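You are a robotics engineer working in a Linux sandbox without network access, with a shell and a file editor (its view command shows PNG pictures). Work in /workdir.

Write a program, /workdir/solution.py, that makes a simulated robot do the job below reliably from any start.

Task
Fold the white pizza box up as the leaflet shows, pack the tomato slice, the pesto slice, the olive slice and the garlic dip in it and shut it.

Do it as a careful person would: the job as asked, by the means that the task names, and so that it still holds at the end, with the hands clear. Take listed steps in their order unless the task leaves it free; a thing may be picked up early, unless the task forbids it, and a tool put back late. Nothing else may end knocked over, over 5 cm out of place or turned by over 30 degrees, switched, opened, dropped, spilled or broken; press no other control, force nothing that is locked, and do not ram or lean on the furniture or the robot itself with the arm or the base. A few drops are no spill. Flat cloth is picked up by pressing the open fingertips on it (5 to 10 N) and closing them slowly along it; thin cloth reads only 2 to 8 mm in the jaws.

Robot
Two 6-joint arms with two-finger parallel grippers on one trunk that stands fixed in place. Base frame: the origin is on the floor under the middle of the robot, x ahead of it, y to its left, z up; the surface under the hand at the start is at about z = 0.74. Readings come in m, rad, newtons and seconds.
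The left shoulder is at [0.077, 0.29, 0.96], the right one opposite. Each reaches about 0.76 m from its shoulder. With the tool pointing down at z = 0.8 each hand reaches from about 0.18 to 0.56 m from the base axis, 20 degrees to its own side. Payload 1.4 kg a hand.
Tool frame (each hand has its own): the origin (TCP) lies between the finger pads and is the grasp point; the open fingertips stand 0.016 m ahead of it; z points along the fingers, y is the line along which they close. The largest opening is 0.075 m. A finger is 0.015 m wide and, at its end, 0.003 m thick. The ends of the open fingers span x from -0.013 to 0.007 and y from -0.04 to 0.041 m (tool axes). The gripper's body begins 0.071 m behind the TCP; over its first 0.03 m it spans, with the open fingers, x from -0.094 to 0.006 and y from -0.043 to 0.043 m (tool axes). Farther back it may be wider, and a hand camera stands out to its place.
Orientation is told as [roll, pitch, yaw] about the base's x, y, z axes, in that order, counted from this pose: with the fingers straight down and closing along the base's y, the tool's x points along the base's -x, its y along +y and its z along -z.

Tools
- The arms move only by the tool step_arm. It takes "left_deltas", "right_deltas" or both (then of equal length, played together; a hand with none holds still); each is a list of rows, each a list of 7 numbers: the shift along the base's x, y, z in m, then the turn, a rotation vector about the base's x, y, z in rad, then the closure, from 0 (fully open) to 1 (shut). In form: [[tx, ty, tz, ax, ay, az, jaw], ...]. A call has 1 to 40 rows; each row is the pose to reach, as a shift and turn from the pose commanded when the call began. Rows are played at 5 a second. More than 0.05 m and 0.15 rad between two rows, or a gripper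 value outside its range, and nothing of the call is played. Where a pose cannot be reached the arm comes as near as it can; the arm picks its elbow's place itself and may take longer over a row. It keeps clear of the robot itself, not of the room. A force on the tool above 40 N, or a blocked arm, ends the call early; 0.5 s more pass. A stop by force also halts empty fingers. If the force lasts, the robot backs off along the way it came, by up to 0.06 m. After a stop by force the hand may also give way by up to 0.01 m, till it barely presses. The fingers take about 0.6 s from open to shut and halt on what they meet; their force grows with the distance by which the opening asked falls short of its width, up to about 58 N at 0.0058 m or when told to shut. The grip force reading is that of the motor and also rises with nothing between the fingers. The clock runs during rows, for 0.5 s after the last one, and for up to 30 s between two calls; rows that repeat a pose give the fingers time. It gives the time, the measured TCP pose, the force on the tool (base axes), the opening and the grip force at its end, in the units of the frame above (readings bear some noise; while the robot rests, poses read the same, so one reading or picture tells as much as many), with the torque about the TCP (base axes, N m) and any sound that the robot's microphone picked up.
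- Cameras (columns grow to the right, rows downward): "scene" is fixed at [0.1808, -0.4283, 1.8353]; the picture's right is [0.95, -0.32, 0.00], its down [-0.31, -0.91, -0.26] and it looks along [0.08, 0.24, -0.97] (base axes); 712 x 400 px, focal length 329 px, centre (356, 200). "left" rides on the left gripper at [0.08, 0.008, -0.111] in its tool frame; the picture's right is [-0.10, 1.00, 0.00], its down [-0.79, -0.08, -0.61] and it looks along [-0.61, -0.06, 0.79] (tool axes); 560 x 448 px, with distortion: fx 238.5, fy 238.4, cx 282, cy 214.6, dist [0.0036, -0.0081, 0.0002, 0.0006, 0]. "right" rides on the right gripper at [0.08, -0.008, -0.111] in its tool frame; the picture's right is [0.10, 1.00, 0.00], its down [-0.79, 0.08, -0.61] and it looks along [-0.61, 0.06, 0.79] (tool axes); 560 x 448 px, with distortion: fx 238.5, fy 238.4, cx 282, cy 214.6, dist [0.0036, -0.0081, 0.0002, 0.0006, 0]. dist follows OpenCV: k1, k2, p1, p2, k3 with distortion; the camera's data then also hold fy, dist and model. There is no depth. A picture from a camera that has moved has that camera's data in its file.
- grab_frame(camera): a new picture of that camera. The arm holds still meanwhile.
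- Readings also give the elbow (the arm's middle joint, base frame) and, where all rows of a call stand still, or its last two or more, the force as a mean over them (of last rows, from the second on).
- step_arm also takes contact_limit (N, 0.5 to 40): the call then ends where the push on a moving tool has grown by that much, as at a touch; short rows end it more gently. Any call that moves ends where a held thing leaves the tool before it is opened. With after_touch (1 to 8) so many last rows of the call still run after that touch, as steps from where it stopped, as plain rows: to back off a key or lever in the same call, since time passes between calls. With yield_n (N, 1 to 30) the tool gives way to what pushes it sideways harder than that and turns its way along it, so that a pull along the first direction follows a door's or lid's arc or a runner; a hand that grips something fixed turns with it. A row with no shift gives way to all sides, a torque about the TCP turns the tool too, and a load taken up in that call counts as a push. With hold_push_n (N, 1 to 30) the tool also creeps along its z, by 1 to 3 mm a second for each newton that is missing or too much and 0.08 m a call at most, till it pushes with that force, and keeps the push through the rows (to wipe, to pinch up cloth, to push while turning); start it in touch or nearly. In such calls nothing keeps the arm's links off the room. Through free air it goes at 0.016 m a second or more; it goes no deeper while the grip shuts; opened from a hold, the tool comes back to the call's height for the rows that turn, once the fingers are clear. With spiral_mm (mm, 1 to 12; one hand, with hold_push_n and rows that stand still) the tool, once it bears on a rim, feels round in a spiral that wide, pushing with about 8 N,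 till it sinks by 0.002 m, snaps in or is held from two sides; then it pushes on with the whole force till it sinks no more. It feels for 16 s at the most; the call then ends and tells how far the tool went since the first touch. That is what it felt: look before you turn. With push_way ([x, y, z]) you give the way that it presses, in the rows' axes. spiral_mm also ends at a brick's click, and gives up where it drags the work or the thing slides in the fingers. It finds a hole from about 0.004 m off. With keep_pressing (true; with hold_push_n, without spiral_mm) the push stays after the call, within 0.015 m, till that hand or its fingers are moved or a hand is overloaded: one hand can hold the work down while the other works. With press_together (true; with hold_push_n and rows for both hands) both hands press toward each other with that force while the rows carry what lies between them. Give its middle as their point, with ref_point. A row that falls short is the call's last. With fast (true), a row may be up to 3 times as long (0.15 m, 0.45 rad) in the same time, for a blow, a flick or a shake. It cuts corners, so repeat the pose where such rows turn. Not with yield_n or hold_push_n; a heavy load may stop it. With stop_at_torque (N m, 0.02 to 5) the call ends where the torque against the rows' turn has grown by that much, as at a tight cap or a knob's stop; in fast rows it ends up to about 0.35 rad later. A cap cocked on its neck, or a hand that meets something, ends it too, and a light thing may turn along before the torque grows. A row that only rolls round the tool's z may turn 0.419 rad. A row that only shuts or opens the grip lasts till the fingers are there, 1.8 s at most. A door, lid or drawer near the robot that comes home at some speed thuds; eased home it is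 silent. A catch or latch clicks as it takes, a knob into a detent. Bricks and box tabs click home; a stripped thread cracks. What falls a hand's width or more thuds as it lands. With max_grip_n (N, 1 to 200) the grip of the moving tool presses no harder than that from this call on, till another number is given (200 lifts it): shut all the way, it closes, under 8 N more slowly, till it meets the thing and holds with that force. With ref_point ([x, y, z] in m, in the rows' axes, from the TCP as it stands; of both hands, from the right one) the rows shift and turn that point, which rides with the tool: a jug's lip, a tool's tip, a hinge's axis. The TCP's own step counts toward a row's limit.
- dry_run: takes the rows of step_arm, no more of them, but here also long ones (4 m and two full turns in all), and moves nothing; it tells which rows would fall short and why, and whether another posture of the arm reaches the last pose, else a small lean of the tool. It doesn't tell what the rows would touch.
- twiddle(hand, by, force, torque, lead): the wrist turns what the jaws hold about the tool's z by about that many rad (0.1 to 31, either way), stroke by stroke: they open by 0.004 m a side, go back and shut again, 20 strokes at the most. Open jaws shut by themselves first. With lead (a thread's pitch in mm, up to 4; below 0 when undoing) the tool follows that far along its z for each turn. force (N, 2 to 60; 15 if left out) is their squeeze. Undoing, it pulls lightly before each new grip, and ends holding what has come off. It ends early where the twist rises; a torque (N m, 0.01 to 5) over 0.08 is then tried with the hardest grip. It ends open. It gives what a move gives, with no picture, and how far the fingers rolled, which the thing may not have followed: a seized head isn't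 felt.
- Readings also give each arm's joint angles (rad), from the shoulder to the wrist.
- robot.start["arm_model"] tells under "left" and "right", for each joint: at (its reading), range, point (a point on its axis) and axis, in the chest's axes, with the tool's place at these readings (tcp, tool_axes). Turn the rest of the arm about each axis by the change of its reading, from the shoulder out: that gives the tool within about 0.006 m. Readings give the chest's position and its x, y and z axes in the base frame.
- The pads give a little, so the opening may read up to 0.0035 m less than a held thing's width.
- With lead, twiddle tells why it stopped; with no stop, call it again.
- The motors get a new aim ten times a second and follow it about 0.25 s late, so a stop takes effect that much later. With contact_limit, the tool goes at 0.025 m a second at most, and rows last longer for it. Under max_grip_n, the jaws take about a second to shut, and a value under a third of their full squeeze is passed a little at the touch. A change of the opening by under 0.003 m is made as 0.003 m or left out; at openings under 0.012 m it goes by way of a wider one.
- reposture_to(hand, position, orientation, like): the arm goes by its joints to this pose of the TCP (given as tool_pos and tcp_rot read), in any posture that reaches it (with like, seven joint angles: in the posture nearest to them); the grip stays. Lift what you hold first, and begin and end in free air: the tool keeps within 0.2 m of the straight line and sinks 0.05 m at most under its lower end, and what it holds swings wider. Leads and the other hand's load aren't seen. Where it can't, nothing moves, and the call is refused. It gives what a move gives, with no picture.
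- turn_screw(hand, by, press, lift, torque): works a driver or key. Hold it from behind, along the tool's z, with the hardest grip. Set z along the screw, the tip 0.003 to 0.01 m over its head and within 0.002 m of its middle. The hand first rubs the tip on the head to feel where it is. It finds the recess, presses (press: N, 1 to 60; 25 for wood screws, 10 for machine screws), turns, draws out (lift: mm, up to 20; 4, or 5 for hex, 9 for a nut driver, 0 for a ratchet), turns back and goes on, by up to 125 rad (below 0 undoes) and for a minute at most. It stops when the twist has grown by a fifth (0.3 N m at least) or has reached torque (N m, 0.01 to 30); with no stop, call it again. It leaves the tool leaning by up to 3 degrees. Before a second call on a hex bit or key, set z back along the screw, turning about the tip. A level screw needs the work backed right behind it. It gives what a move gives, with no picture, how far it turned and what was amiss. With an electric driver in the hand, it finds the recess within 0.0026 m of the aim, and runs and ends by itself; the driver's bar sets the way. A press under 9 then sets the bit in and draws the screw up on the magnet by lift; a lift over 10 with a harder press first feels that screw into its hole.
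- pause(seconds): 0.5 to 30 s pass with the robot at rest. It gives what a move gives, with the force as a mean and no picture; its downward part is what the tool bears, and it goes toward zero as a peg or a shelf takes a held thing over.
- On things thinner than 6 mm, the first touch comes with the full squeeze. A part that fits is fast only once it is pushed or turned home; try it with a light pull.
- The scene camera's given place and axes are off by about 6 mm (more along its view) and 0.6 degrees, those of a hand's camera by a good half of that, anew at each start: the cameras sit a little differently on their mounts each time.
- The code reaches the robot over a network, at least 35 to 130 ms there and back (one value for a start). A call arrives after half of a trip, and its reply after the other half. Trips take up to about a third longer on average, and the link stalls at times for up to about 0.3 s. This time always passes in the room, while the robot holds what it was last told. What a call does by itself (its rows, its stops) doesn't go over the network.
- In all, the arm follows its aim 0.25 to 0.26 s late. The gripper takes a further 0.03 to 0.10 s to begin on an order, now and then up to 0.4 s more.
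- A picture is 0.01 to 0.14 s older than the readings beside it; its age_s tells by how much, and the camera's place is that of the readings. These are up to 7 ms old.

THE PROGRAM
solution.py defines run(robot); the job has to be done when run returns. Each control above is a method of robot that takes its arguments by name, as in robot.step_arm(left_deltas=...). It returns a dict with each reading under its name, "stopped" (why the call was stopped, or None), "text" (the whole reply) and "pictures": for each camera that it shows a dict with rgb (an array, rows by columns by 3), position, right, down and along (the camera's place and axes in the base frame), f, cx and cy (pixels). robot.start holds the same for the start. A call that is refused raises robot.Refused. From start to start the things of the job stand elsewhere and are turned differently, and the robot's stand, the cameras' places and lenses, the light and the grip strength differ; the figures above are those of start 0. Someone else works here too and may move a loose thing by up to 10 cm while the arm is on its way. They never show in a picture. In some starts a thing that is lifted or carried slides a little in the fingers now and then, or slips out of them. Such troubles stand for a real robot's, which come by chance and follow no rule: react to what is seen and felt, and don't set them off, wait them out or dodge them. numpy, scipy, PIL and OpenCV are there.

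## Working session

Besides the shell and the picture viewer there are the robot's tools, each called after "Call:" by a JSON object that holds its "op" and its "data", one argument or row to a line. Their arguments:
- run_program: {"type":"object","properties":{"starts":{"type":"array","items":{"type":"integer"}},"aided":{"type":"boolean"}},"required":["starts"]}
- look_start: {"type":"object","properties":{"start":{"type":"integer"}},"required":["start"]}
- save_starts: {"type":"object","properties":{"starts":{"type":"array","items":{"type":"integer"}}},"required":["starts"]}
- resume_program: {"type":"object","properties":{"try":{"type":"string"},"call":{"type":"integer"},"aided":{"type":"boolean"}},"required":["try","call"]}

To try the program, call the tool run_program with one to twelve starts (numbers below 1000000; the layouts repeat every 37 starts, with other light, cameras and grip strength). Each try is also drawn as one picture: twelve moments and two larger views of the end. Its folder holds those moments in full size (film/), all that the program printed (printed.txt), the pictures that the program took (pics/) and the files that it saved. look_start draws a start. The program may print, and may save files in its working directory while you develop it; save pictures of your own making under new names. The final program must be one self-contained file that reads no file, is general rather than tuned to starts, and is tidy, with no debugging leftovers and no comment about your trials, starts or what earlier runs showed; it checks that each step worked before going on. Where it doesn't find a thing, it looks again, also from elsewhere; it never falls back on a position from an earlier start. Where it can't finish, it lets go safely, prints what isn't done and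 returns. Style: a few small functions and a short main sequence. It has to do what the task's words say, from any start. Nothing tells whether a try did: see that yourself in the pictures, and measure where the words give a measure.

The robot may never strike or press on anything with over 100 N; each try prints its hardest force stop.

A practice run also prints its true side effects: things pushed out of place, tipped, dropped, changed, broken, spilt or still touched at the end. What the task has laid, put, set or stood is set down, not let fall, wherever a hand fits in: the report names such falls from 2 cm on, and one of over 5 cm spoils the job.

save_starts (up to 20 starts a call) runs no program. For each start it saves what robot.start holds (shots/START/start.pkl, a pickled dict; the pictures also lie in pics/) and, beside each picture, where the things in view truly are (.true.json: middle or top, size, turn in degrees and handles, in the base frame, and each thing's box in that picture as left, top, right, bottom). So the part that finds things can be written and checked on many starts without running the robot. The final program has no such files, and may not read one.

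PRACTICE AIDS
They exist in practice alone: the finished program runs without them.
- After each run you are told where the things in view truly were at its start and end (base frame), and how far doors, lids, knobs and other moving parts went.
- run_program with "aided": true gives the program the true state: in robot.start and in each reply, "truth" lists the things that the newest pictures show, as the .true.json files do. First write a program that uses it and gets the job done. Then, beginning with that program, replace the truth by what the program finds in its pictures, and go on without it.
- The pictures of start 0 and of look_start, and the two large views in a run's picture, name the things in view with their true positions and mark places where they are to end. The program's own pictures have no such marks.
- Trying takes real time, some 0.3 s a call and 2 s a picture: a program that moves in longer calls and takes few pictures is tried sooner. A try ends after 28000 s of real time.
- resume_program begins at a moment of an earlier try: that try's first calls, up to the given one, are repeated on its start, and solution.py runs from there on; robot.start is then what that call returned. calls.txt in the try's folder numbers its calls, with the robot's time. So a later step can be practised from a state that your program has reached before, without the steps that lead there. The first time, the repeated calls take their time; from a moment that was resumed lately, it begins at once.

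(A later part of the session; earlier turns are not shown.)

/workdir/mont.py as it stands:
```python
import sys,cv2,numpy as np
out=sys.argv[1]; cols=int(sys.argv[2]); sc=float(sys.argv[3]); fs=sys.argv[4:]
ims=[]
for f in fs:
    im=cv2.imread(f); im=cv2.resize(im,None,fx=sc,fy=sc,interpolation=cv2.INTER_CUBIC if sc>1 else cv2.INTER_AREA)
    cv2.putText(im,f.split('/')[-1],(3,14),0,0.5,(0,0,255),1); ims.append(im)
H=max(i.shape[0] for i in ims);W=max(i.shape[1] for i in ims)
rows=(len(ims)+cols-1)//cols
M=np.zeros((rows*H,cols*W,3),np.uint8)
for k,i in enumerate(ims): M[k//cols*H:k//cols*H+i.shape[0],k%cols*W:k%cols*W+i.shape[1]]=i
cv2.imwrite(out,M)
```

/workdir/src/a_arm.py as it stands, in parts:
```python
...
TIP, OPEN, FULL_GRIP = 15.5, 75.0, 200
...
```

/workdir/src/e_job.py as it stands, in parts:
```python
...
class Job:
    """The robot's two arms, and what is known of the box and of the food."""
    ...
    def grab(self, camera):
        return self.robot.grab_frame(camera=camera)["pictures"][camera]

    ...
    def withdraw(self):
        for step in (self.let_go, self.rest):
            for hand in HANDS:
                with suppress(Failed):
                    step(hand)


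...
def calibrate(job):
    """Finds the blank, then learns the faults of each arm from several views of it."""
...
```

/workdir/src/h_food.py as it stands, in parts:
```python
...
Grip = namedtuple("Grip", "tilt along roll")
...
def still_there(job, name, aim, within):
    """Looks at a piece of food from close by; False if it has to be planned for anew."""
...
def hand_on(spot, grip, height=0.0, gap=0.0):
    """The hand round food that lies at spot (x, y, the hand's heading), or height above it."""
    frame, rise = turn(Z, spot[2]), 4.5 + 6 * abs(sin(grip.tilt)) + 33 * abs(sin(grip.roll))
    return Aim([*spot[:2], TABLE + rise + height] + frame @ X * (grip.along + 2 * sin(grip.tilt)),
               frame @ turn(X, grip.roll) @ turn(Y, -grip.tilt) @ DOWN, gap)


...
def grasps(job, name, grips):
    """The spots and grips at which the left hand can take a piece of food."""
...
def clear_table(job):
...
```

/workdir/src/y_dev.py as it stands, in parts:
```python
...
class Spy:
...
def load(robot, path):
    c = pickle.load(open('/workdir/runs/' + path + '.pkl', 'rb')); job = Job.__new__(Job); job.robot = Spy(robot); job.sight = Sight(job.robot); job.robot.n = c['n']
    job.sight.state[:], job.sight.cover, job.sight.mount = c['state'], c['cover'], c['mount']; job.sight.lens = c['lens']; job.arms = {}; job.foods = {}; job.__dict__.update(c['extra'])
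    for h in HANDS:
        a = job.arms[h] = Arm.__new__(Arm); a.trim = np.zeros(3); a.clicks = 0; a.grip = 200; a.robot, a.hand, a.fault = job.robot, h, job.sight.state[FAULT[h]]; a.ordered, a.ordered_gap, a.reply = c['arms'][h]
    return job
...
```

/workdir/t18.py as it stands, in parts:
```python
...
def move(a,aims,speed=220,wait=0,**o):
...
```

```bash
cd /workdir && cat src/c_see.py src/d_find.py
```

```text
# ---------------------------------------------------------------- seeing

PLACE, ANGLES, SLACK = slice(0, 3), slice(3, 18), slice(18, 24)
MOUNT = {"scene": slice(24, 30), "left": slice(30, 36), "right": slice(36, 42)}
FAULT = {"left": slice(42, 54), "right": slice(54, 66)}
REACHES = (30, 20, 12, 8, 5, 3)                              # pixels within which an edge is sought, round by round
FINGER = np.array([(-51.7, 39.5, -39.6), (-9.8, 37.7, 9.6), (3.5, 38.9, 16.3), (3.5, 41.9, 16.8), (3.5, 46.4, -10.4),
                   (3.5, 64.5, -52.8)])                     # outline of an open finger, tool frame


def told_pose(picture):
    axes = np.array([picture["right"], picture["down"], picture["along"]]).T
    return np.multiply(picture["position"], 1000), Rotation.from_matrix(axes).as_matrix()


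def project(picture, eye, axes, points):
    local = (points - eye) @ axes
    flat = local[..., :2] / np.maximum(local[..., 2:], 1)
    k1, k2 = picture.get("dist", (0, 0))[:2]
    r2 = np.minimum((flat ** 2).sum(-1, keepdims=True), 3)
    return flat * (1 + k1 * r2 + k2 * r2 ** 2) * picture["f"] + (picture["cx"] - 0.5, picture["cy"] - 0.5)


def peak(before, top, after):
    """Offset of a parabola's vertex from the middle of three samples."""
    return np.clip(0.5 * (before - after) / (before - 2 * top + after - 1e-6), -1, 1)


def slopes(function, state, indices):
    base, steps = function(state), np.eye(len(state))[indices] * 1e-4
    table = np.zeros((len(base), len(state)))
    table[:, indices] = np.transpose([function(state + step) - base for step in steps]) / 1e-4
    return table


def find_edges(image, pixels, normals, reach):
    """How far along each normal white card gives way to something brown or dark, and whether it does."""
    steps = np.arange(-reach - 3.5, reach + 3.6, 0.5)
    line = pixels[:, None] + normals[:, None] * steps[:, None]
    red, blue = (map_coordinates(image[..., c], [line[..., 1], line[..., 0]], order=1, mode="nearest") for c in (0, 2))
    warm = (red - blue) / (red + 20)
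    fall = blue[:, 4:-8] - blue[:, 8:-4]
    ends = (np.maximum(warm[:, 12:], warm[:, 9:-3]) - warm[:, :-12] > 0.11) | (blue[:, 9:-3] < 0.72 * blue[:, :-12])
    ends &= warm[:, 1:-11] < 0.3
    strength = np.minimum(fall / (blue[:, 2:-10] + 30), 0.3) * ends * (1 - 0.4 * abs(steps[6:-6]) / reach)
    rows, best = np.arange(len(line)), strength.argmax(1)
    found = strength[rows, best] > 0.08
    for _ in range(4):
        best = np.clip(best, 1, fall.shape[1] - 2)
        around = [fall[rows, best + k] for k in (-1, 0, 1)]
        offset = steps[6 + best] + 0.5 * peak(*around)
        best = best + np.argmax(around, 0) - 1
    return offset, found


class Sight:
    """Keeps track of the box's place and creases, and of the faults of arms and cameras (a Kalman filter)."""

    def __init__(self, robot):
        self.robot = robot
        self.state, spread = np.zeros(66), np.zeros(66)
        spread[PLACE], spread[ANGLES], spread[MOUNT["scene"]] = (40, 40, 5), 0.2, [8] * 3 + [0.012] * 3
        self.mount, self.lens = {}, {}
        self.load = None             # points on the food that the left hand holds
        for hand in HANDS:
            spread[MOUNT[hand]] = [3.5] * 3 + [0.006] * 3
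            spread[FAULT[hand]] = [0.015] * 3 + [0.03] * 3 + [0.01] * 3 + [1.5] * 3
            self.state[FAULT[hand]][7] = -0.02
        self.cover = np.diag(spread ** 2)

    def angle(self, name):
        return self.state[ANGLES][NAMES.index(name)]

    def expect(self, name, angle, spread):
        """A crease was worked on: it should now stand near this angle."""
        index = ANGLES.start + NAMES.index(name)
        self.state[index], self.cover[index], self.cover[:, index] = angle, 0, 0
        self.cover[index, index] = spread ** 2

    def loosen(self, shift, twist):
        self.cover[PLACE, PLACE] += np.diag([shift, shift, twist]) ** 2

    def camera(self, name, picture, state):
        """True place and axes of the camera that took a picture."""
        eye, axes = told_pose(picture)
        error, slack = state[MOUNT[name]], state[SLACK]
        if name == "scene":
            return eye + error[:3], spin(error[3:]) @ axes
        offset, facing = self.mount[name]
        rot = axes @ facing.T
        pos, rot = true_pose(name, joints(name, eye - rot @ offset, rot)[0], state[FAULT[name]])
        return pos + rot @ (offset + error[:3]) + slack[:3], spin(slack[3:]) @ rot @ spin(error[3:]) @ facing

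    def correct(self, state, table, misses, weights):
        """The state and covariance that agree best with the belief and with these measurements."""
        gain = np.linalg.solve(np.eye(66) + self.cover @ (table.T * weights) @ table, self.cover)
        return self.state + gain @ (table.T * weights) @ (misses + table @ (state - self.state)), (gain + gain.T) / 2

    def learn_mount(self, hand, picture):
        """Finds how the hand's camera sits, from where the open fingertips show."""
        offset, facing = self.mount[hand]
        light = picture["rgb"].max(2).astype(np.float32)

        def outlines(state):
            error = state[MOUNT[hand]]
            return np.array([project(picture, offset + error[:3], spin(error[3:]) @ facing, FINGER * (1, s, 1))
                             for s in (1, -1)])

        misses = []
        for outline in outlines(self.state):
            x, y = np.round(outline[2]).astype(int) - (16, 8)
            shape = cv2.fillPoly(np.ones((256, 256), np.float32), [np.int32((outline - (x, y) + 0.5) * 8)], 0)
            window = light[y - 25:y + 57, x - 25:x + 57]
            match = cv2.matchTemplate(np.minimum(window, 0.5 * (np.median(window) + window.min())),
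                                      cv2.resize(shape, (32, 32), interpolation=cv2.INTER_AREA), cv2.TM_CCOEFF_NORMED)
            v, u = np.add(np.unravel_index(match[1:-1, 1:-1].argmax(), (49, 49)), 1)
            if match[v, u] < 0.8:
                return
            misses += [u - 25 + peak(*match[v, u - 1:u + 2]), v - 25 + peak(*match[v - 1:v + 2, u])]
        table = slopes(lambda state: outlines(state)[:, 2].ravel(), self.state, np.r_[MOUNT[hand]])
        self.state[:], self.cover = self.correct(self.state, table, np.array(misses), np.full(4, 1.0))

    def clear_view(self, name, picture):
        """Mask of the picture without its border and without the open gripper."""
        clear = np.zeros(picture["rgb"].shape[:2], np.uint8)
        clear[4:-4, 4:-4] = 1
        if name in HANDS:
            offset, facing = self.mount[name]
            finger = np.vstack([FINGER, (-94, 45, -54), (5, 45, -71), (5, 64, -63)])
            body = np.array([(x, y, z) for x in (-94, 8) for y in (-47, 47) for z in (-69, -120)])
            for part in (finger, finger * (1, -1, 1), body):
                pixels = project(picture, offset + self.state[MOUNT[name]][:3], facing, part)
                hull = cv2.convexHull(np.int32(np.clip(pixels, -2000, 2000)))
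                cv2.polylines(cv2.fillConvexPoly(clear, hull, 0), [hull], True, 0, 9)
        return clear

    def prepare(self, name, picture):
        return dict(picture, clear=self.clear_view(name, picture),
                    smooth=cv2.GaussianBlur(picture["rgb"].astype(np.float32), (0, 0), 0.7))

    def edges(self, shot, eye, axes, state):
        """The card's edges that should show: their numbers, places, pixels, and outward normals in the picture."""
        origins, frames = panel_frames(state[PLACE], state[ANGLES])
        frame = frames[EDGE_PANEL]
        points = origins[EDGE_PANEL] + np.einsum("nij,nj->ni", frame, EDGE_POINT)
        out, face, sight = np.einsum("nij,nj->ni", frame, EDGE_OUT), frame[:, :, 2], unit(eye - points)
        facing, partner = np.sum(sight * face, 1), np.sum(sight * frames[EDGE_PARTNER, :, 2], 1)
        points = points + face * np.sign(facing)[:, None] * CARD / 2
        pixels = project(shot, eye, axes, points)
        normals = unit(project(shot, eye, axes, points + np.cross(face, out)) - pixels)[:, ::-1] * (1, -1)
        normals *= np.sign(np.sum(normals * (project(shot, eye, axes, points + out) - pixels), 1))[:, None]
        shown = ((map_coordinates(shot["clear"], pixels.T[::-1], order=0) > 0) & ((points - eye) @ axes[:, 2] > 40)
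                 & (abs(facing) > 0.15) & ((EDGE_PARTNER < 0) | (facing * partner < 0)))
        shown[shown] = ~hidden((points - 2 * out)[shown], eye, origins, frames)
        return np.flatnonzero(shown), points[shown], pixels[shown], normals[shown], origins, frames

    def settle(self, name, shot, state, reaches, ignored=()):
        """Draws the model's edges onto those in the picture."""
        def pose(guess):
            place, axes = self.camera(name, shot, guess)
            return np.r_[place, between(first, axes)]

        first = self.camera(name, shot, state)[1]
        camera_slopes = slopes(pose, state, np.r_[SLACK, MOUNT[name], FAULT.get(name, slice(0, 0))])
        for reach in reaches:
            eye, axes = self.camera(name, shot, state)
            numbers, points, pixels, normals, origins, frames = self.edges(shot, eye, axes, state)
            misses, found = find_edges(shot["smooth"], pixels, normals, reach)
            carried = CARRIES[EDGE_PANEL[numbers]]
            found &= ~carried[:, list(ignored)].any(1)
            pull = np.stack([np.sum((project(shot, eye, axes, points + 0.1 * e) - pixels) * normals, 1) * 10
                             for e in (X, Y, Z)], 1)
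            table = -np.c_[pull, np.cross(points - eye, pull)] @ camera_slopes
            table[:, PLACE] = np.c_[pull[:, :2], np.radians(np.cross(points - origins[0], pull)[:, 2])]
            for i, panel in list(enumerate(PANELS.values()))[1:]:
                moment = np.cross(points - origins[i] - frames[i] @ [*panel.hinge, 0], pull)
                table[:, ANGLES.start + i] = np.radians(moment @ frames[i] @ np.cross([*panel.out, 0], Z)) * carried[:, i]
            start = state
            for scale in np.maximum(reach / np.array([2, 3, 5, 7]), 0.6):
                left = misses - table @ (state - start)
                state, cover = self.correct(state, table, left, found / (1 + (left / scale) ** 2) ** 1.5 / (2.5 * scale) ** 2)
        return state, cover, found & (abs(left) < 1.2)

    def agreement(self, name, shot, state):
        """How many of the model's edge points the picture bears out."""
        _, _, pixels, normals, _, _ = self.edges(shot, *self.camera(name, shot, state), state)
        misses, found = find_edges(shot["smooth"], pixels, normals, 4)
        return np.sum(found * np.exp(-misses ** 2 / 8) - 0.2)

    def search(self, name, shots, states, indices):
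        """The values of these angles that the pictures bear out best, also far from what was expected."""
        expected, spread = self.state[indices], np.diag(self.cover)[indices] ** 0.5

        def merit(angles):
            states[:, indices] = angles
            surprise = np.minimum(((angles - expected) / spread) ** 2, 9).sum()
            return sum(self.agreement(name, *pair) for pair in zip(shots, states)) - surprise

        def climbed(angles):
            for index in np.tile(indices, min(len(indices), 2)):
                angles = max((np.where(indices == index, angle, angles) for angle in np.arange(-10, 121, 2.5)), key=merit)
            return angles
        return max(map(climbed, (expected, 0 * expected)[:len(indices)]), key=merit, default=expected)

    def refine(self, name, shots, slack):
        """Updates the belief from pictures of one camera; tells of each edge point in view whether it was met."""
        unsure, met = np.flatnonzero(np.diag(self.cover)[ANGLES] > 4 ** 2), []
        self.new_slack(slack)
        states = np.array([self.settle(name, shot, self.state, REACHES, unsure)[0] for shot in shots])
        indices = ANGLES.start + unsure
        self.state[indices] = states[:, indices] = self.search(name, shots, states, indices)
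        for shot, state in zip(shots, states):
            self.new_slack(slack)
            self.state[:], self.cover, found = self.settle(name, shot, state, (5, 3, 2))
            met += list(found)
        return np.array(met + [False])

    def seek(self, name, shots, slack):
        """Tries places all round the box's old one, and takes that which the pictures bear out best."""
        old, unsure = self.state[:2].copy(), np.flatnonzero(np.diag(self.cover)[ANGLES] > 4 ** 2)
        self.loosen(15, 4)
        self.new_slack(slack)

        def settled(shift):
            self.state[:2] = old + shift
            state = self.settle(name, shots[0], self.state, REACHES, unsure)[0]
            return sum(self.agreement(name, shot, state) for shot in shots), *state[PLACE]
        self.state[PLACE] = max(settled(shift) for shift in np.mgrid[-100:101:25, -100:101:25].reshape(2, -1).T
                                if np.hypot(*shift) < 115)[1:]

    def fit(self, name, pictures, slack=1.2):
        """Updates the belief, also where the box has been moved; False if the pictures do not show it."""
        shots = [self.prepare(name, picture) for picture in pictures]
        if self.load is not None:
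            hull = cv2.convexHull(np.int32(project(shots[0], *self.camera(name, shots[0], self.state), self.load)))
            cv2.polylines(cv2.fillConvexPoly(shots[0]["clear"], hull, 0), [hull], True, 0, 60)
        before = self.state.copy(), self.cover.copy()
        met = self.refine(name, shots, slack)
        if met.mean() < 0.38:
            unmoved = (self.state.copy(), self.cover) if met.mean() > 0.25 else before
            self.state[:], self.cover = before[0], before[1].copy()
            self.seek(name, shots, slack)
            moved = self.refine(name, shots, slack)
            note(None, f'   seek {name} {met.sum()}/{len(met)} -> {moved.sum()}/{len(moved)} {self.state[PLACE] - before[0][PLACE]}')
            if moved.mean() > 0.38 and moved.sum() > max(1.4 * met.sum(), 45):
                return True
            self.state[:], self.cover = unmoved
        self.met = met  # dev
        return met.mean() > 0.25

    def new_slack(self, slack):
        self.state[SLACK], self.cover[SLACK], self.cover[:, SLACK] = 0, 0, 0
        self.cover[SLACK, SLACK] = np.diag([slack] * 3 + [0.005] * 3) ** 2

    def telling(self, lens, eye, axes, names):
        """For each named crease and some wrong angles of it: how many edge points a picture would show elsewhere."""
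        numbers, points, pixels, normals, origins, frames = self.edges(lens, eye, axes, self.state)
        rays = points + 3 * np.einsum("nij,nj->ni", frames[EDGE_PANEL[numbers]], EDGE_OUT[numbers]) - eye
        worth = 1 - 0.7 * hidden(eye + rays * (TABLE - eye[2]) / rays[:, 2:], eye, origins, frames)
        counts = []
        for name in names:
            origin, frame = origins[NAMES.index(name)], frames[NAMES.index(name)]
            pivot, axis = origin + frame @ [*PANELS[name].hinge, 0], frame @ np.cross([*PANELS[name].out, 0], Z)
            for off in (-25, -7, 7, 25):
                moved = project(lens, eye, axes, pivot + (points - pivot) @ turn(axis, -off)) - pixels
                counts.append(np.minimum(np.sum(moved * normals, 1) ** 2 / 25, 1) @ (worth * CARRIES[EDGE_PANEL[numbers], NAMES.index(name)]))
        return np.array(counts + [worth @ (abs(normals[:, k]) > 0.7) / 3 for k in (0, 1)])


def top_view(shot, eye, axes, corner, size, cell, height=TABLE):
    """A picture laid onto a level plane (rows along x, columns along y), and where it has something to show."""
    grid = np.stack([*np.mgrid[:size[0], :size[1]] * cell + np.reshape(corner, (2, 1, 1)), np.full(size, height)], -1)
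    pixels = project(shot, eye, axes, grid).astype(np.float32)
    shown = (cv2.remap(shot["clear"], pixels, None, cv2.INTER_NEAREST) > 0) & ((grid - eye) @ axes[:, 2] > 40)
    return cv2.remap(shot["smooth"], pixels, None, cv2.INTER_LINEAR), shown


def stencil(shapes, yaw, half, cell):
    """Flat shapes turned by yaw, drawn about the middle of a square top view."""
    mask = np.zeros((2 * half + 1, 2 * half + 1), np.uint8)
    for corners in shapes:
        cells = (corners @ turn(Z, yaw)[:2, :2].T / cell + half)[:, ::-1]
        cv2.fillPoly(mask, [np.int32(np.round(cells * 16))], 1, shift=4)
    return mask.astype(np.float32)


def find_blank(shot, eye, axes):
    """How well the flat blank is matched in a picture (up to 2), and its place."""
    corner, cell = np.array([0, -900]), 6
    view, inside = top_view(shot, eye, axes, corner, (160, 260), cell)
    warm = (view[..., 0] - view[..., 2]) / (view[..., 0] + 20)
    card = inside & (warm < 0.22) & (view[..., 2] > 0.55 * np.percentile(view[..., 2][inside], 97))
    look = np.float32(card) - (inside & (warm > 0.28))
    best = (-1, None)
    for yaw in range(-60, 61, 3):
        shape = cv2.dilate(stencil([p.corners for p in PANELS.values()], yaw, 72, cell), None)
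        rim = cv2.dilate(shape, None, iterations=4) - shape
        shape = cv2.erode(shape, None)
        score = cv2.filter2D(look, -1, shape / shape.sum() - rim / rim.sum(), borderType=cv2.BORDER_CONSTANT)
        spot = np.unravel_index(score.argmax(), score.shape)
        best = max(best, (score[spot], (*(corner + np.multiply(spot, cell)), yaw)), key=lambda found: found[0])
    return best


DIP = "garlic dip"
SLICES = {"tomato slice": (23, 60), "pesto slice": (-95, -38), "olive slice": (-36, -8)}     # hues, from the wood's
FOODS = [*SLICES, DIP]
HEIGHT = dict(zip(FOODS, (18, 18, 18, 22)))
CELL = 1.5                                                                                   # of the top views of food


def outline(name, grown=0):
    """Corners of a piece of food; a slice lies along its own y axis."""
    if name == DIP:
        return (25.5 + grown) * np.c_[cos(np.arange(0, 360, 15)), sin(np.arange(0, 360, 15))]
    return np.array(whole([(25 + grown, 57.5 + grown), (25 + grown, -57.5 - grown)]))


def colours(rgb):
    """Hue (0 is yellow, 90 red) and saturation."""
    red, green, blue = np.moveaxis(np.log(rgb + 4), -1, 0)
    return np.degrees(np.arctan2(red - green, green - blue)), np.hypot(red - green, green - blue)


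def ramp(values, middle, width):
    return np.clip((values - middle) / width + 0.5, 0, 1)


def best_match(scores, yaws):
    """Score, place in the top view and yaw at which scores(yaw) is highest."""
    found = []
    for yaw in yaws:
        score = scores(yaw)
        i, j = np.add(np.unravel_index(score[1:-1, 1:-1].argmax(), np.subtract(score.shape, 2)), 1)
        found.append((score[i, j], (i + peak(*score[i - 1:i + 2, j])) * CELL, (j + peak(*score[i, j - 1:j + 2])) * CELL, yaw))
    return max(found)


def band_mean(look, inside, outside, yaw):
    """The mean of a top view over the band between two outlines, set at each of its places."""
    weights = cv2.GaussianBlur(np.subtract(*(stencil([shape], yaw, 55, CELL) for shape in (outside, inside))), (0, 0), 1)
    return cv2.filter2D(np.float32(look), -1, weights / weights.sum(), borderType=cv2.BORDER_CONSTANT)


def match_dip(view, shown):
    """Finds the dip by the print on its lid: a green ring, a green word and a red one."""
    red, green, _ = np.moveaxis(np.log(view + 4), -1, 0)
    look = np.pad(np.dstack([red - green, green / 3]), ((16, 16), (16, 16), (0, 0)))
    grid = np.mgrid[-16:17, -16:17] * CELL
    white = band_mean((colours(view)[1] < 0.35) & shown, outline(DIP, -25), outline(DIP, -2), 0)

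    def scores(yaw):
        u, v = np.tensordot(turn(Z, yaw)[:2, :2], grid, 1)
        greens = np.exp(-(np.hypot(u, v) - 21.7) ** 2 / 4) + ramp(-abs(u), -16, 3) * ramp(-abs(v + 5), -3, 4)
        reds = 1.3 * ramp(-abs(u), -9.5, 3) * ramp(-abs(v - 6.5), -4, 4)
        lid = np.float32(np.dstack([reds - 0.4 * greens, -(reds + 0.7 * greens) / 3]))
        match = cv2.matchTemplate(look, lid, cv2.TM_CCOEFF_NORMED, mask=np.float32(np.hypot(u, v) < 23.5))
        return np.nan_to_num(match, posinf=0) * (abs(match) < 1) * ramp(white, 0.55, 0.3)
    return best_match(scores, range(0, 360, 15))


def match_slice(name, view, shown, wood, eye):
    """Finds a slice by the hue of its sauce; the eye's place is counted from the top view's corner."""
    hue, rich = colours(view)
    look = ramp(hue - wood, SLICES[name][0], 8) * (1 - ramp(hue - wood, SLICES[name][1], 6))
    look = np.float32(look * ramp(rich, 0.25, 0.12) * ramp(view.max(2), 50, 20) * shown)
    if name == "olive slice":
        rim, sink = -1, HEIGHT[name] / eye[2]            # its sides may look like its top
    else:
        rim, sink = -2.5, 0                              # the sauce has a crust round it, and cheese on it
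        look = cv2.morphologyEx(look, cv2.MORPH_CLOSE, np.uint8(stencil([outline(DIP, -15)], 0, 8, CELL)))

    def scores(yaw, below=0, sink=0):
        around = [cv2.convexHull(np.float32([*top, *(top + (below - top) * sink)]))[:, 0]
                  for top in (outline(name, rim + 1), outline(name, rim + 9))]
        return band_mean(look, outline(name, rim - 12), outline(name, rim), yaw) - band_mean(look, *around, yaw)

    _, x, y, yaw = best_match(scores, range(0, 180, 6))
    below = (eye[:2] - (x, y)) @ turn(Z, yaw)[:2, :2]
    return best_match(lambda yaw: scores(yaw, below, sink), yaw + np.arange(-5, 6))


def find_food(name, shot, eye, axes, middle, reach, level=0):
    """How well (up to 1) a piece of food is matched within reach of middle, and its place (x, y, yaw)."""
    corner = np.subtract(middle[:2], reach + 70)
    view, shown = top_view(shot, eye, axes, corner, (int(2 * (reach + 70) / CELL),) * 2, CELL, TABLE + level + HEIGHT[name])
    hues, richness = colours(shot["smooth"][::4, ::4])
    wood = np.median(np.r_[hues[(richness > 0.3) & (abs(hues - 35) < 11)], 35])
    score, x, y, yaw = match_dip(view, shown) if name == DIP else match_slice(name, view, shown, wood, eye - (*corner, TABLE + level))
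    return score, np.r_[corner + (x, y), yaw]
```

```bash
cd /workdir && grep -oh '{see [0-9]* [lrs] [0-9]*/[0-9]* \[[^]]*\]' runs/07[1-4]_*/printed.txt | awk '{split($4,a,"/"); if (a[1]/a[2] < 0.27) print}' | head -40; python3 - <<'E'
import pickle,glob
import numpy as np
np.set_printoptions(precision=1,suppress=True)
for f in sorted(glob.glob('runs/074_start8/fit_5*.pkl')):
    n,p,b,m,pl,tr=pickle.load(open(f,'rb')); print(f[-7:-4],n,pl,b[0][:3])
E
sed -n '519,536p' runs/074_start8/calls.txt | tr '\n' ';'; ls runs/074_start8/pics/*.png | sed 's/.*\///' | tail -22 | tr '\n' ' '
```

```text
{see 655 r 1/138 [-65.1 -88.6 -15.8]
{see 660 r 5/154 [-65.1 -88.6 -15.8]
{see 664 r 13/281 [-65.1 -88.6 -15.8]
{see 669 r 5/159 [-64.1 -88.6 -14.8]
{see 673 r 0/1 [-0.   3.2  1.3]
{see 680 r 0/1 [-5.8 -0.2 -4.9]
{see 655 r 9/246 [ -39.2 -112.1    8.3]
{see 659 r 18/182 [ -39.2 -112.1    8.3]
{see 663 r 0/154 [ -39.2 -112.1    8.3]
{see 670 r 0/205 [ -79.2 -259.1   25.3]
{see 675 r 0/200 [ -84.2 -272.1   25.3]
{see 680 r 4/191 [-106.2 -342.1   19.3]
{see 639 r 20/196 [ -22.3 -130.3    4.9]
{see 644 r 9/150 [  81.7 -238.3  -18.1]
{see 649 r 0/223 [  83.7 -269.3  -16.1]
{see 654 r 1/185 [  86.7 -283.3  -15.1]
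{see 658 r 13/211 [  86.7 -283.3  -15.1]
{see 663 r 0/182 [ 112.7 -325.3  -15.1]
{see 25 l 3/207 [-9.   3.   0.1]
{see 621 l 5/195 [  3.9 126.5  -0.4]
{see 238 r 0/1 [28.2 15.2  1. ]
{see 24 l 2/209 [-9.   4.5  0.3]
{see 176 r 0/1 [15.9  8.9  2.5]
{see 532 l 32/215 [ 38.  131.6   3.6]
503 left [378. -98.   3.] [387.2 -93.9   3.7]
513 left [378. -98.   3.] [387.4 -94.3   3.7]
519 left [378. -98.   3.] [387.4 -94.3   3.7]
532 left [ 350. -226.    0.] [388.  -94.4   3.6]
538 left [ 350. -231.    0.] [388.  -94.4   3.6]
553 left [ 350. -231.    0.] [ 361.5 -231.5    1.2]
559 left [ 350. -231.    0.] [ 360.7 -231.4    0.8]
563 right [ 350. -231.    0.] [ 361.2 -230.1    1. ]
570 right [382. -96.   2.] [386. -92.   2.]
573 left [382. -96.   2.] [390.1 -90.2   2.8]
590 right [382. -95.   2.] [390.  -90.4   2.8]
519 1391.6 s grab_frame;520 1398.1 s step_arm;521 1399.2 s step_arm;522 1405.2 s step_arm;523 1406.4 s step_arm;524 1406.5 s grab_frame;525 1407.8 s step_arm;526 1408.0 s grab_frame;527 1409.6 s step_arm;528 1414.3 s step_arm;529 1418.7 s step_arm;530 1419.8 s step_arm;531 1420.8 s step_arm;532 1421.0 s grab_frame;533 1427.2 s step_arm;534 1428.5 s step_arm;535 1431.8 s step_arm;536 1432.8 s step_arm;562_left.png 565_left.png 567_left.png 572_left.png 578_left.png 583_left.png 585_left.png 592_left.png 598_left.png 600_left.png 602_left.png 604_left.png 606_left.png 608_left.png 613_left.png 619_left.png 624_right.png 629_right.png 631_right.png 634_left.png 650_right.png 652_right.png 
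```

```bash
cd /workdir && P=runs/074_start8/pics; python3 mont.py v/m.png 3 0.8 $P/562_left.png $P/565_left.png $P/567_left.png $P/572_left.png $P/578_left.png $P/583_left.png; grep -l "see 621 l 5/195" runs/*/printed.txt
```

```text
runs/074_start13/printed.txt
```

View /workdir/v/m.png

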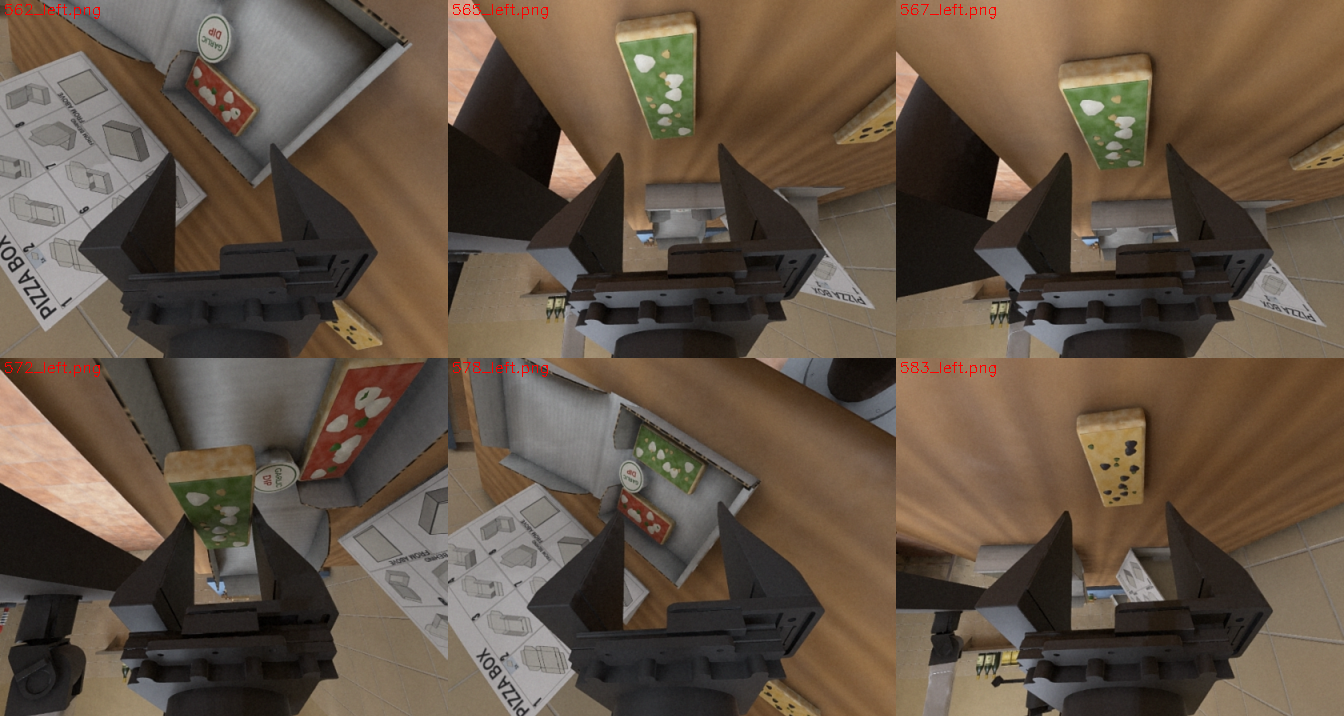

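```bash
cd /workdir && P=runs/074_start8/pics; grep -B2 -A6 "see 621 l 5/195" runs/074_start13/printed.txt | cut -c1-500; Q=runs/074_start13/pics; sed -n '608,624p' runs/074_start13/calls.txt | tr '\n' ';'; ls $Q/*.png | sed 's/.*\///' | tail -30 | tr '\n' ' '; python3 mont.py v/m.png 3 0.8 $P/585_left.png $P/592_left.png $P/598_left.png $P/606_left.png $P/608_left.png $P/613_left.png
```

```text
oli 0.28 moved [-1.5 -5. ] err [-11.5  -3. ] oli 0.26 moved [0.  0.8] err [-11.5  -2.2] (30, -24, 0) gap 43/4
   seek left 5/195 -> 21/60 [ -17.6 -128.4    1.7]
{see 621 l 5/195 [  3.9 126.5  -0.4]}    seek left 1/162 -> 78/139 [ -15.2 -135.1    0.6]
  in box -0.26 pull [ -24.1 -136.5] true [ 21 156   9   0   0]
oli 0.27 moved [-3.  -2.2] err [-13.3  -3.5] oli 0.23 moved [-0.2  0.8] err [-13.5  -2.7] (30, -24, 0) gap 41/4
  in box 0.19 pull [ 0.4 -2.9] true [ 0 23 12  1  0]
== packolives call 651 t 1609
shifted [389.4 -90.7   1.8] | g75/0 F-1,0,-1 box402,-91,2 
hold 0.9 tucked [0.4 3.7 1.7] | nan 84 95 88 92 g0/43 F1,0,3 box402,-91,2 
608 1518.9 s grab_frame;609 1524.3 s step_arm;610 1525.3 s step_arm;611 1530.5 s step_arm;612 1531.5 s step_arm;613 1531.6 s grab_frame;614 1532.8 s step_arm;615 1532.9 s grab_frame;616 1534.6 s step_arm;617 1539.2 s step_arm;618 1543.5 s step_arm;619 1544.5 s step_arm;620 1545.5 s step_arm;621 1545.6 s grab_frame;622 1549.9 s step_arm;623 1551.1 s step_arm;624 1553.3 s step_arm;617_right.png 620_left.png 622_left.png 627_left.png 634_left.png 637_left.png 640_left.png 645_left.png 651_left.png 654_left.png 656_left.png 662_left.png 669_left.png 674_left.png 676_left.png 682_left.png 689_left.png 691_left.png 693_left.png 695_left.png 697_left.png 700_left.png 705_left.png 713_left.png 716_right.png 721_right.png 723_right.png 726_left.png 743_right.png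 745_right.png 
```

View /workdir/v/m.png

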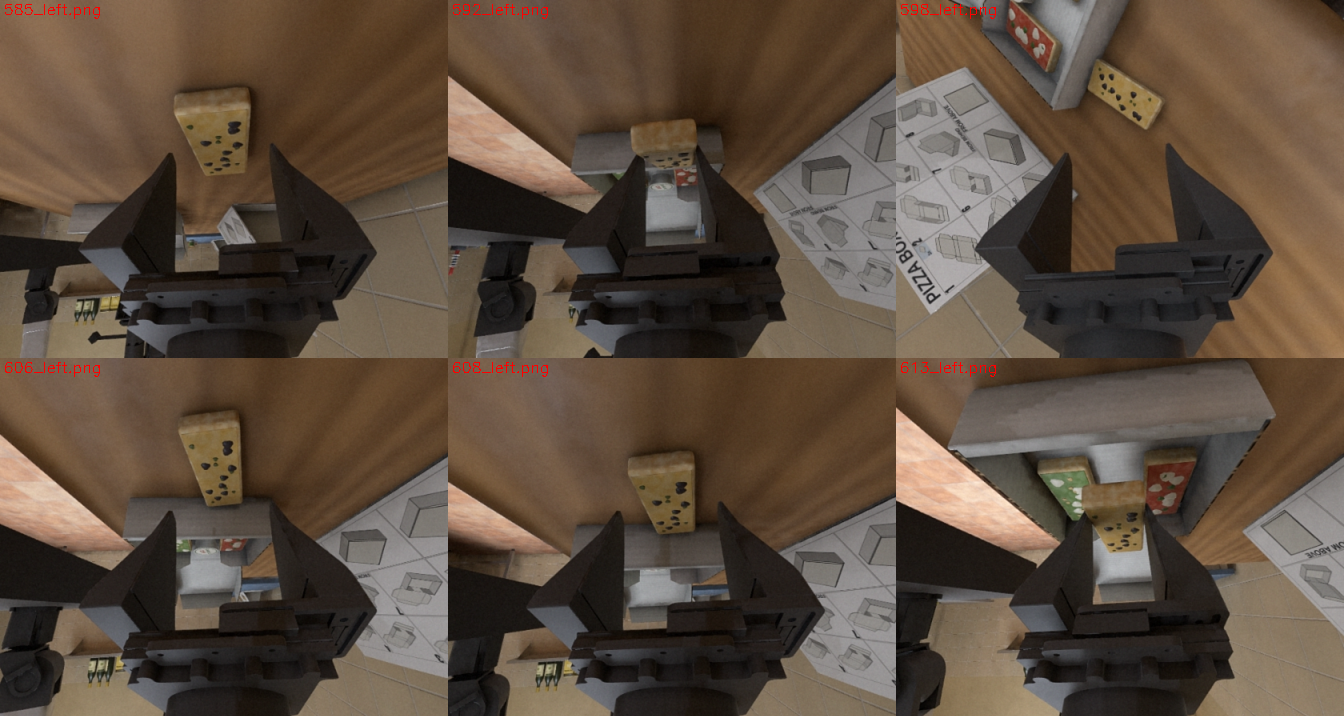

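```bash
cd /workdir && cat mk.sh; cat x2.py; cat smoke.py; cat shots/0/pics/*left.true.json 2>/dev/null | head -c 1500; grep -oh "gap [0-9]*/[0-9]*$" runs/07[1-4]_*/printed.txt | sort | uniq -c; grep -h "LEFT" runs/07[1-4]_*/printed.txt | grep -o "\[! [0-9]* *[0-9]* (left hand): LEFT" | awk '{print $3}' | sort -n | uniq -c
```

```text
#!/bin/bash
cat /workdir/src/[a-w]_*.py /workdir/src/y_dev.py /workdir/$1 > /workdir/solution.py && python3 -m py_compile /workdir/solution.py
import glob
def begin(robot, tag):
    for f in sorted(glob.glob('/workdir/runs/%s.pkl' % tag)):
        c = pickle.load(open(f, 'rb'))
        last = max((a[2] for a in c['arms'].values()), key=lambda r: r['time'])
        if abs(last['time'] - robot.start['time']) < 3 and np.allclose(last['right_tool_pos'], robot.start['right_tool_pos'], atol=0.004):
            return load(robot, f[len('/workdir/runs/'):-4])
def tab(job, text):
    s = job.robot; w, t, i = [s.angle(n) for n in ROLL]; arm = job.arms['left']
    y = 96.5 + 53 * cos(w) + 7 * cos(w + t) + 54 * cos(w + t + i); z = 1.5 + 53 * sin(w) + 7 * sin(w + t) + 54 * sin(w + t + i)
    print('%s: %.0f %.0f Y%.1f z%.1f g%.1f/%.0f F%d,%d,%d' % (text, w, t, y, z, arm.gap, arm.reply['left_grip_force'], *np.round(arm.force)))
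def run(robot):
    job = begin(robot, '067_start*/ck_fold_front_earnear'); arm = job.arms['left']
    bring_box(job); job.rest("left"); leave = hold(job, "right", -40, press=24); roll_over(job); tab(job, 'rolled')
    def heel(push, gap, height=0):
        aims = [Aim(job.at(55, 92.5, 58 + height), facing(job.yaw, job.way(lean, 0)), gap, HEEL, -push * Z) for lean in range(26, 18, -1)]
        return max(aims, key=lambda aim: min(arm.margin([aim._replace(push=-29 * Z), aim._replace(push=0 * Z)]), 0.03))
    def step(push, gap, grip=None, wait=1.0, height=0):
        if arm.clicks < 2:
            arm.move([heel(push, gap, height)], speed=40, wait=wait, grip=grip); tab(job, 'P%d g%d G%s' % (push, gap, grip))
    for i in range(10):
        arm.move([heel(0, 0, 4), heel(0, 0, 12)], speed=20, wait=0.6, grip=58); tab(job, 'lift')
        if arm.gap < 10.5: break
        arm.move([heel(0, arm.gap + 5, 12), heel(0, arm.gap + 5, 12), heel(0, arm.gap + 5, 3)], speed=60, wait=0.2); tab(job, 'open')
    step(8, 0, 25); step(28, 0, 25); step(28, 0, 10); step(28, 0, 4); step(31, 0, 4)
    print('=' * 2600)
import runpy,pickle
class Stop(BaseException): pass
class R:
    Refused=KeyError; start=pickle.load(open('/workdir/shots/0/start.pkl','rb'))
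    def pause(s,**k): raise Stop
try: runpy.run_path('/workdir/solution.py')['run'](R())
except Stop: print('smoke ok')
{"time_s": 0.0, "things": [{"name": "white pizza box", "centre": [0.356, -0.254, 0.741], "size": [0.183, 0.193, 0.003], "yaw": 155.0, "tilt": 0, "foot_top_z": [0.74, 0.743], "box": [-22, 96, 119, 225]}, {"name": "tomato slice", "centre": [0.229, 0.033, 0.749], "size": [0.05, 0.115, 0.018], "yaw": -2.0, "tilt": 0, "foot_top_z": [0.74, 0.758], "box": [137, 19, 244, 79]}, {"name": "white pizza box inside", "top": [0.355, -0.255, 0.743], "size": [0.156, 0.156], "yaw": 155.0}, {"name": "pesto slice", "centre": [0.22, 0.25, 0.749], "size": [0.05, 0.115, 0.018], "yaw": 89.0, "tilt": 0, "foot_top_z": [0.74, 0.758], "box": [349, -30, 408, 73]}, {"name": "olive slice", "centre": [0.483, 0.071, 0.749], "size": [0.05, 0.115, 0.018], "yaw": -144.0, "tilt": 0, "foot_top_z": [0.74, 0.758], "box": [230, 186, 293, 239]}, {"name": "garlic dip", "centre": [0.345, 0.232, 0.751], "size": [0.051, 0.051, 0.022], "yaw": -24.0, "tilt": 0, "foot_top_z": [0.74, 0.762], "box": [337, 110, 375, 147]}, {"name": "white pizza box right front ear", "centre": [0.3, -0.093, 0.741], "handles": [[0.313, -0.074, 0.741]], "moves": "turns", "axis": [0.91, -0.42, 0.0], "pivot": [0.287, -0.12, 0.741], "now": -0.0, "shut_open": [90.0, 0.0], "box": [102, 97, 149, 144]}, {"name": "white pizza box right side", "centre": [0.249, -0.205, 0.741], "moves": "turns", "axis": [0.42, 0.91, 0.0], "pivot": [0.273, -0.216, 0.741], "now": 0.0, "shut_open": [90.0, 0.0], "box": [-21, 56, 108, 135]}, {"name": "white pizza box front wall      1 gap 38/3
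      1 gap 38/4
      1 gap 39/6
      4 gap 40/6
      2 gap 40/7
      1 gap 41/2
      2 gap 41/4
     10 gap 41/5
      5 gap 41/6
      2 gap 41/7
      6 gap 42/4
     14 gap 42/5
      1 gap 42/6
     29 gap 43/3
     34 gap 43/4
     23 gap 44/2
     34 gap 44/3
      2 gap 44/4
     17 gap 45/2
      3 gap 45/3
      1 gap 45/7
      1 gap 46/7
      1 gap 49/7
      6 gap 50/2
      5 gap 50/3
      8 gap 50/4
      4 gap 50/5
     16 gap 50/6
     11 gap 50/7
      3 gap 51/3
      1 gap 51/4
      1 gap 51/5
      1 4
      4 5
      5 6
      3 7
      2 8
      2 10
      1 11
      1 20
```

```bash
cd /workdir && cat > x4.py <<'E'
def st(job, name, tag, pic=False):
    arm = job.arms['left']; s = job.robot
    if pic: job.grab('left')
    t = s.T[name]
    print('%s %.1f/%.1f' % (tag, arm.gap, arm.reply['left_grip_force']), end='')
    if pic: print(' w%.0f t%.0f z%.0f' % (t['size'][0] * 1000, t.get('tilt', -1), t['centre'][2] * 1000 - 740), end='')
    print(' ¦ ', end='')
def take(job, name, grip):
    arm = job.arms['left']
    for _ in range(3):
        g = list(grasps(job, name, [grip]))
        if not g: return None
        spot = g[0][0]
        if not all(still_there(job, name, hand_on(spot, grip, h, OPEN), w) for h, w in ((60, 15), (23, 7))): continue
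        x, y, yaw = job.foods[name]; spot = x, y, spot[2] + ((yaw - spot[2]) % 180 - 90)
        arm.move([hand_on(spot, grip, 21, 68), hand_on(spot, grip, 0, 68)], speed=60, wait=0.2)
        return spot
def run(robot):
    job = Job(Spy(robot)); arm = job.arms['left']; calibrate(job); clear_table(job)
    global note
    note = lambda *a, **k: None
    for name, first, later in (('olive slice', 2, (3, 4, 5, 6)), ('tomato slice', 1, (5,)), ('pesto slice', 3.5, (4.5,))):
        for rep in range(2):
            try:
                grip = Grip(30, -24, 0); spot = take(job, name, grip)
                if not spot: print('none'); break
                print(name[:3], end=' ')
                arm.move([hand_on(spot, grip)], wait=3.4, grip=first); st(job, name, 'G%s' % first)
                for g in later[:4 * rep]:
                    arm.move([hand_on(spot, grip)], wait=0.8, grip=g); st(job, name, 'G%s' % g)
                arm.move([hand_on(spot, grip, 35), hand_on(spot, grip, 72)], speed=150, wait=0.4); st(job, name, 'up', True)
                arm.move([hand_on(np.add(spot, (0, -60, 0)), grip, 72), hand_on(spot, grip, 72)], speed=150, wait=1); st(job, name, 'swing', True)
                arm.move([hand_on(spot, grip, 12)], speed=90); arm.move([hand_on(spot, grip, 0)], speed=40, wait=0.2); st(job, name, 'down', True)
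                arm.move([hand_on(spot, grip, 0, 58)] * 4 + [hand_on(spot, grip, 40, 58)], speed=50); st(job, name, 'off', True); print()
            except Failed as f: print(f)
    for name, roll, lower in (('olive slice', 8, 0), ('tomato slice', 8, -4), ('pesto slice', 0, -4)):
        try:
            grip = Grip(15, 0, roll); spot = take(job, name, grip)
            if not spot: print('none'); continue
            print(name[:3], roll, lower, end=' ')
            arm.move([hand_on(spot, grip)], wait=2.4, grip=3.5); st(job, name, 'G', True)
            arm.move([hand_on(spot, grip, 35)], speed=150, wait=0.4); st(job, name, 'up', True)
            arm.move([hand_on(spot, grip, 12)], speed=90); arm.move([hand_on(spot, grip, lower)], speed=40, wait=0.2); st(job, name, 'down', True)
            arm.move([hand_on(spot, grip, lower, 58)] * 4 + [hand_on(spot, grip, 40, 58)], speed=50); st(job, name, 'off', True); print()
        except Failed as f: print(f)
    job.withdraw(); print('=' * 2600)
E
./mk.sh x4.py && python3 smoke.py
```

```text
smoke ok
```

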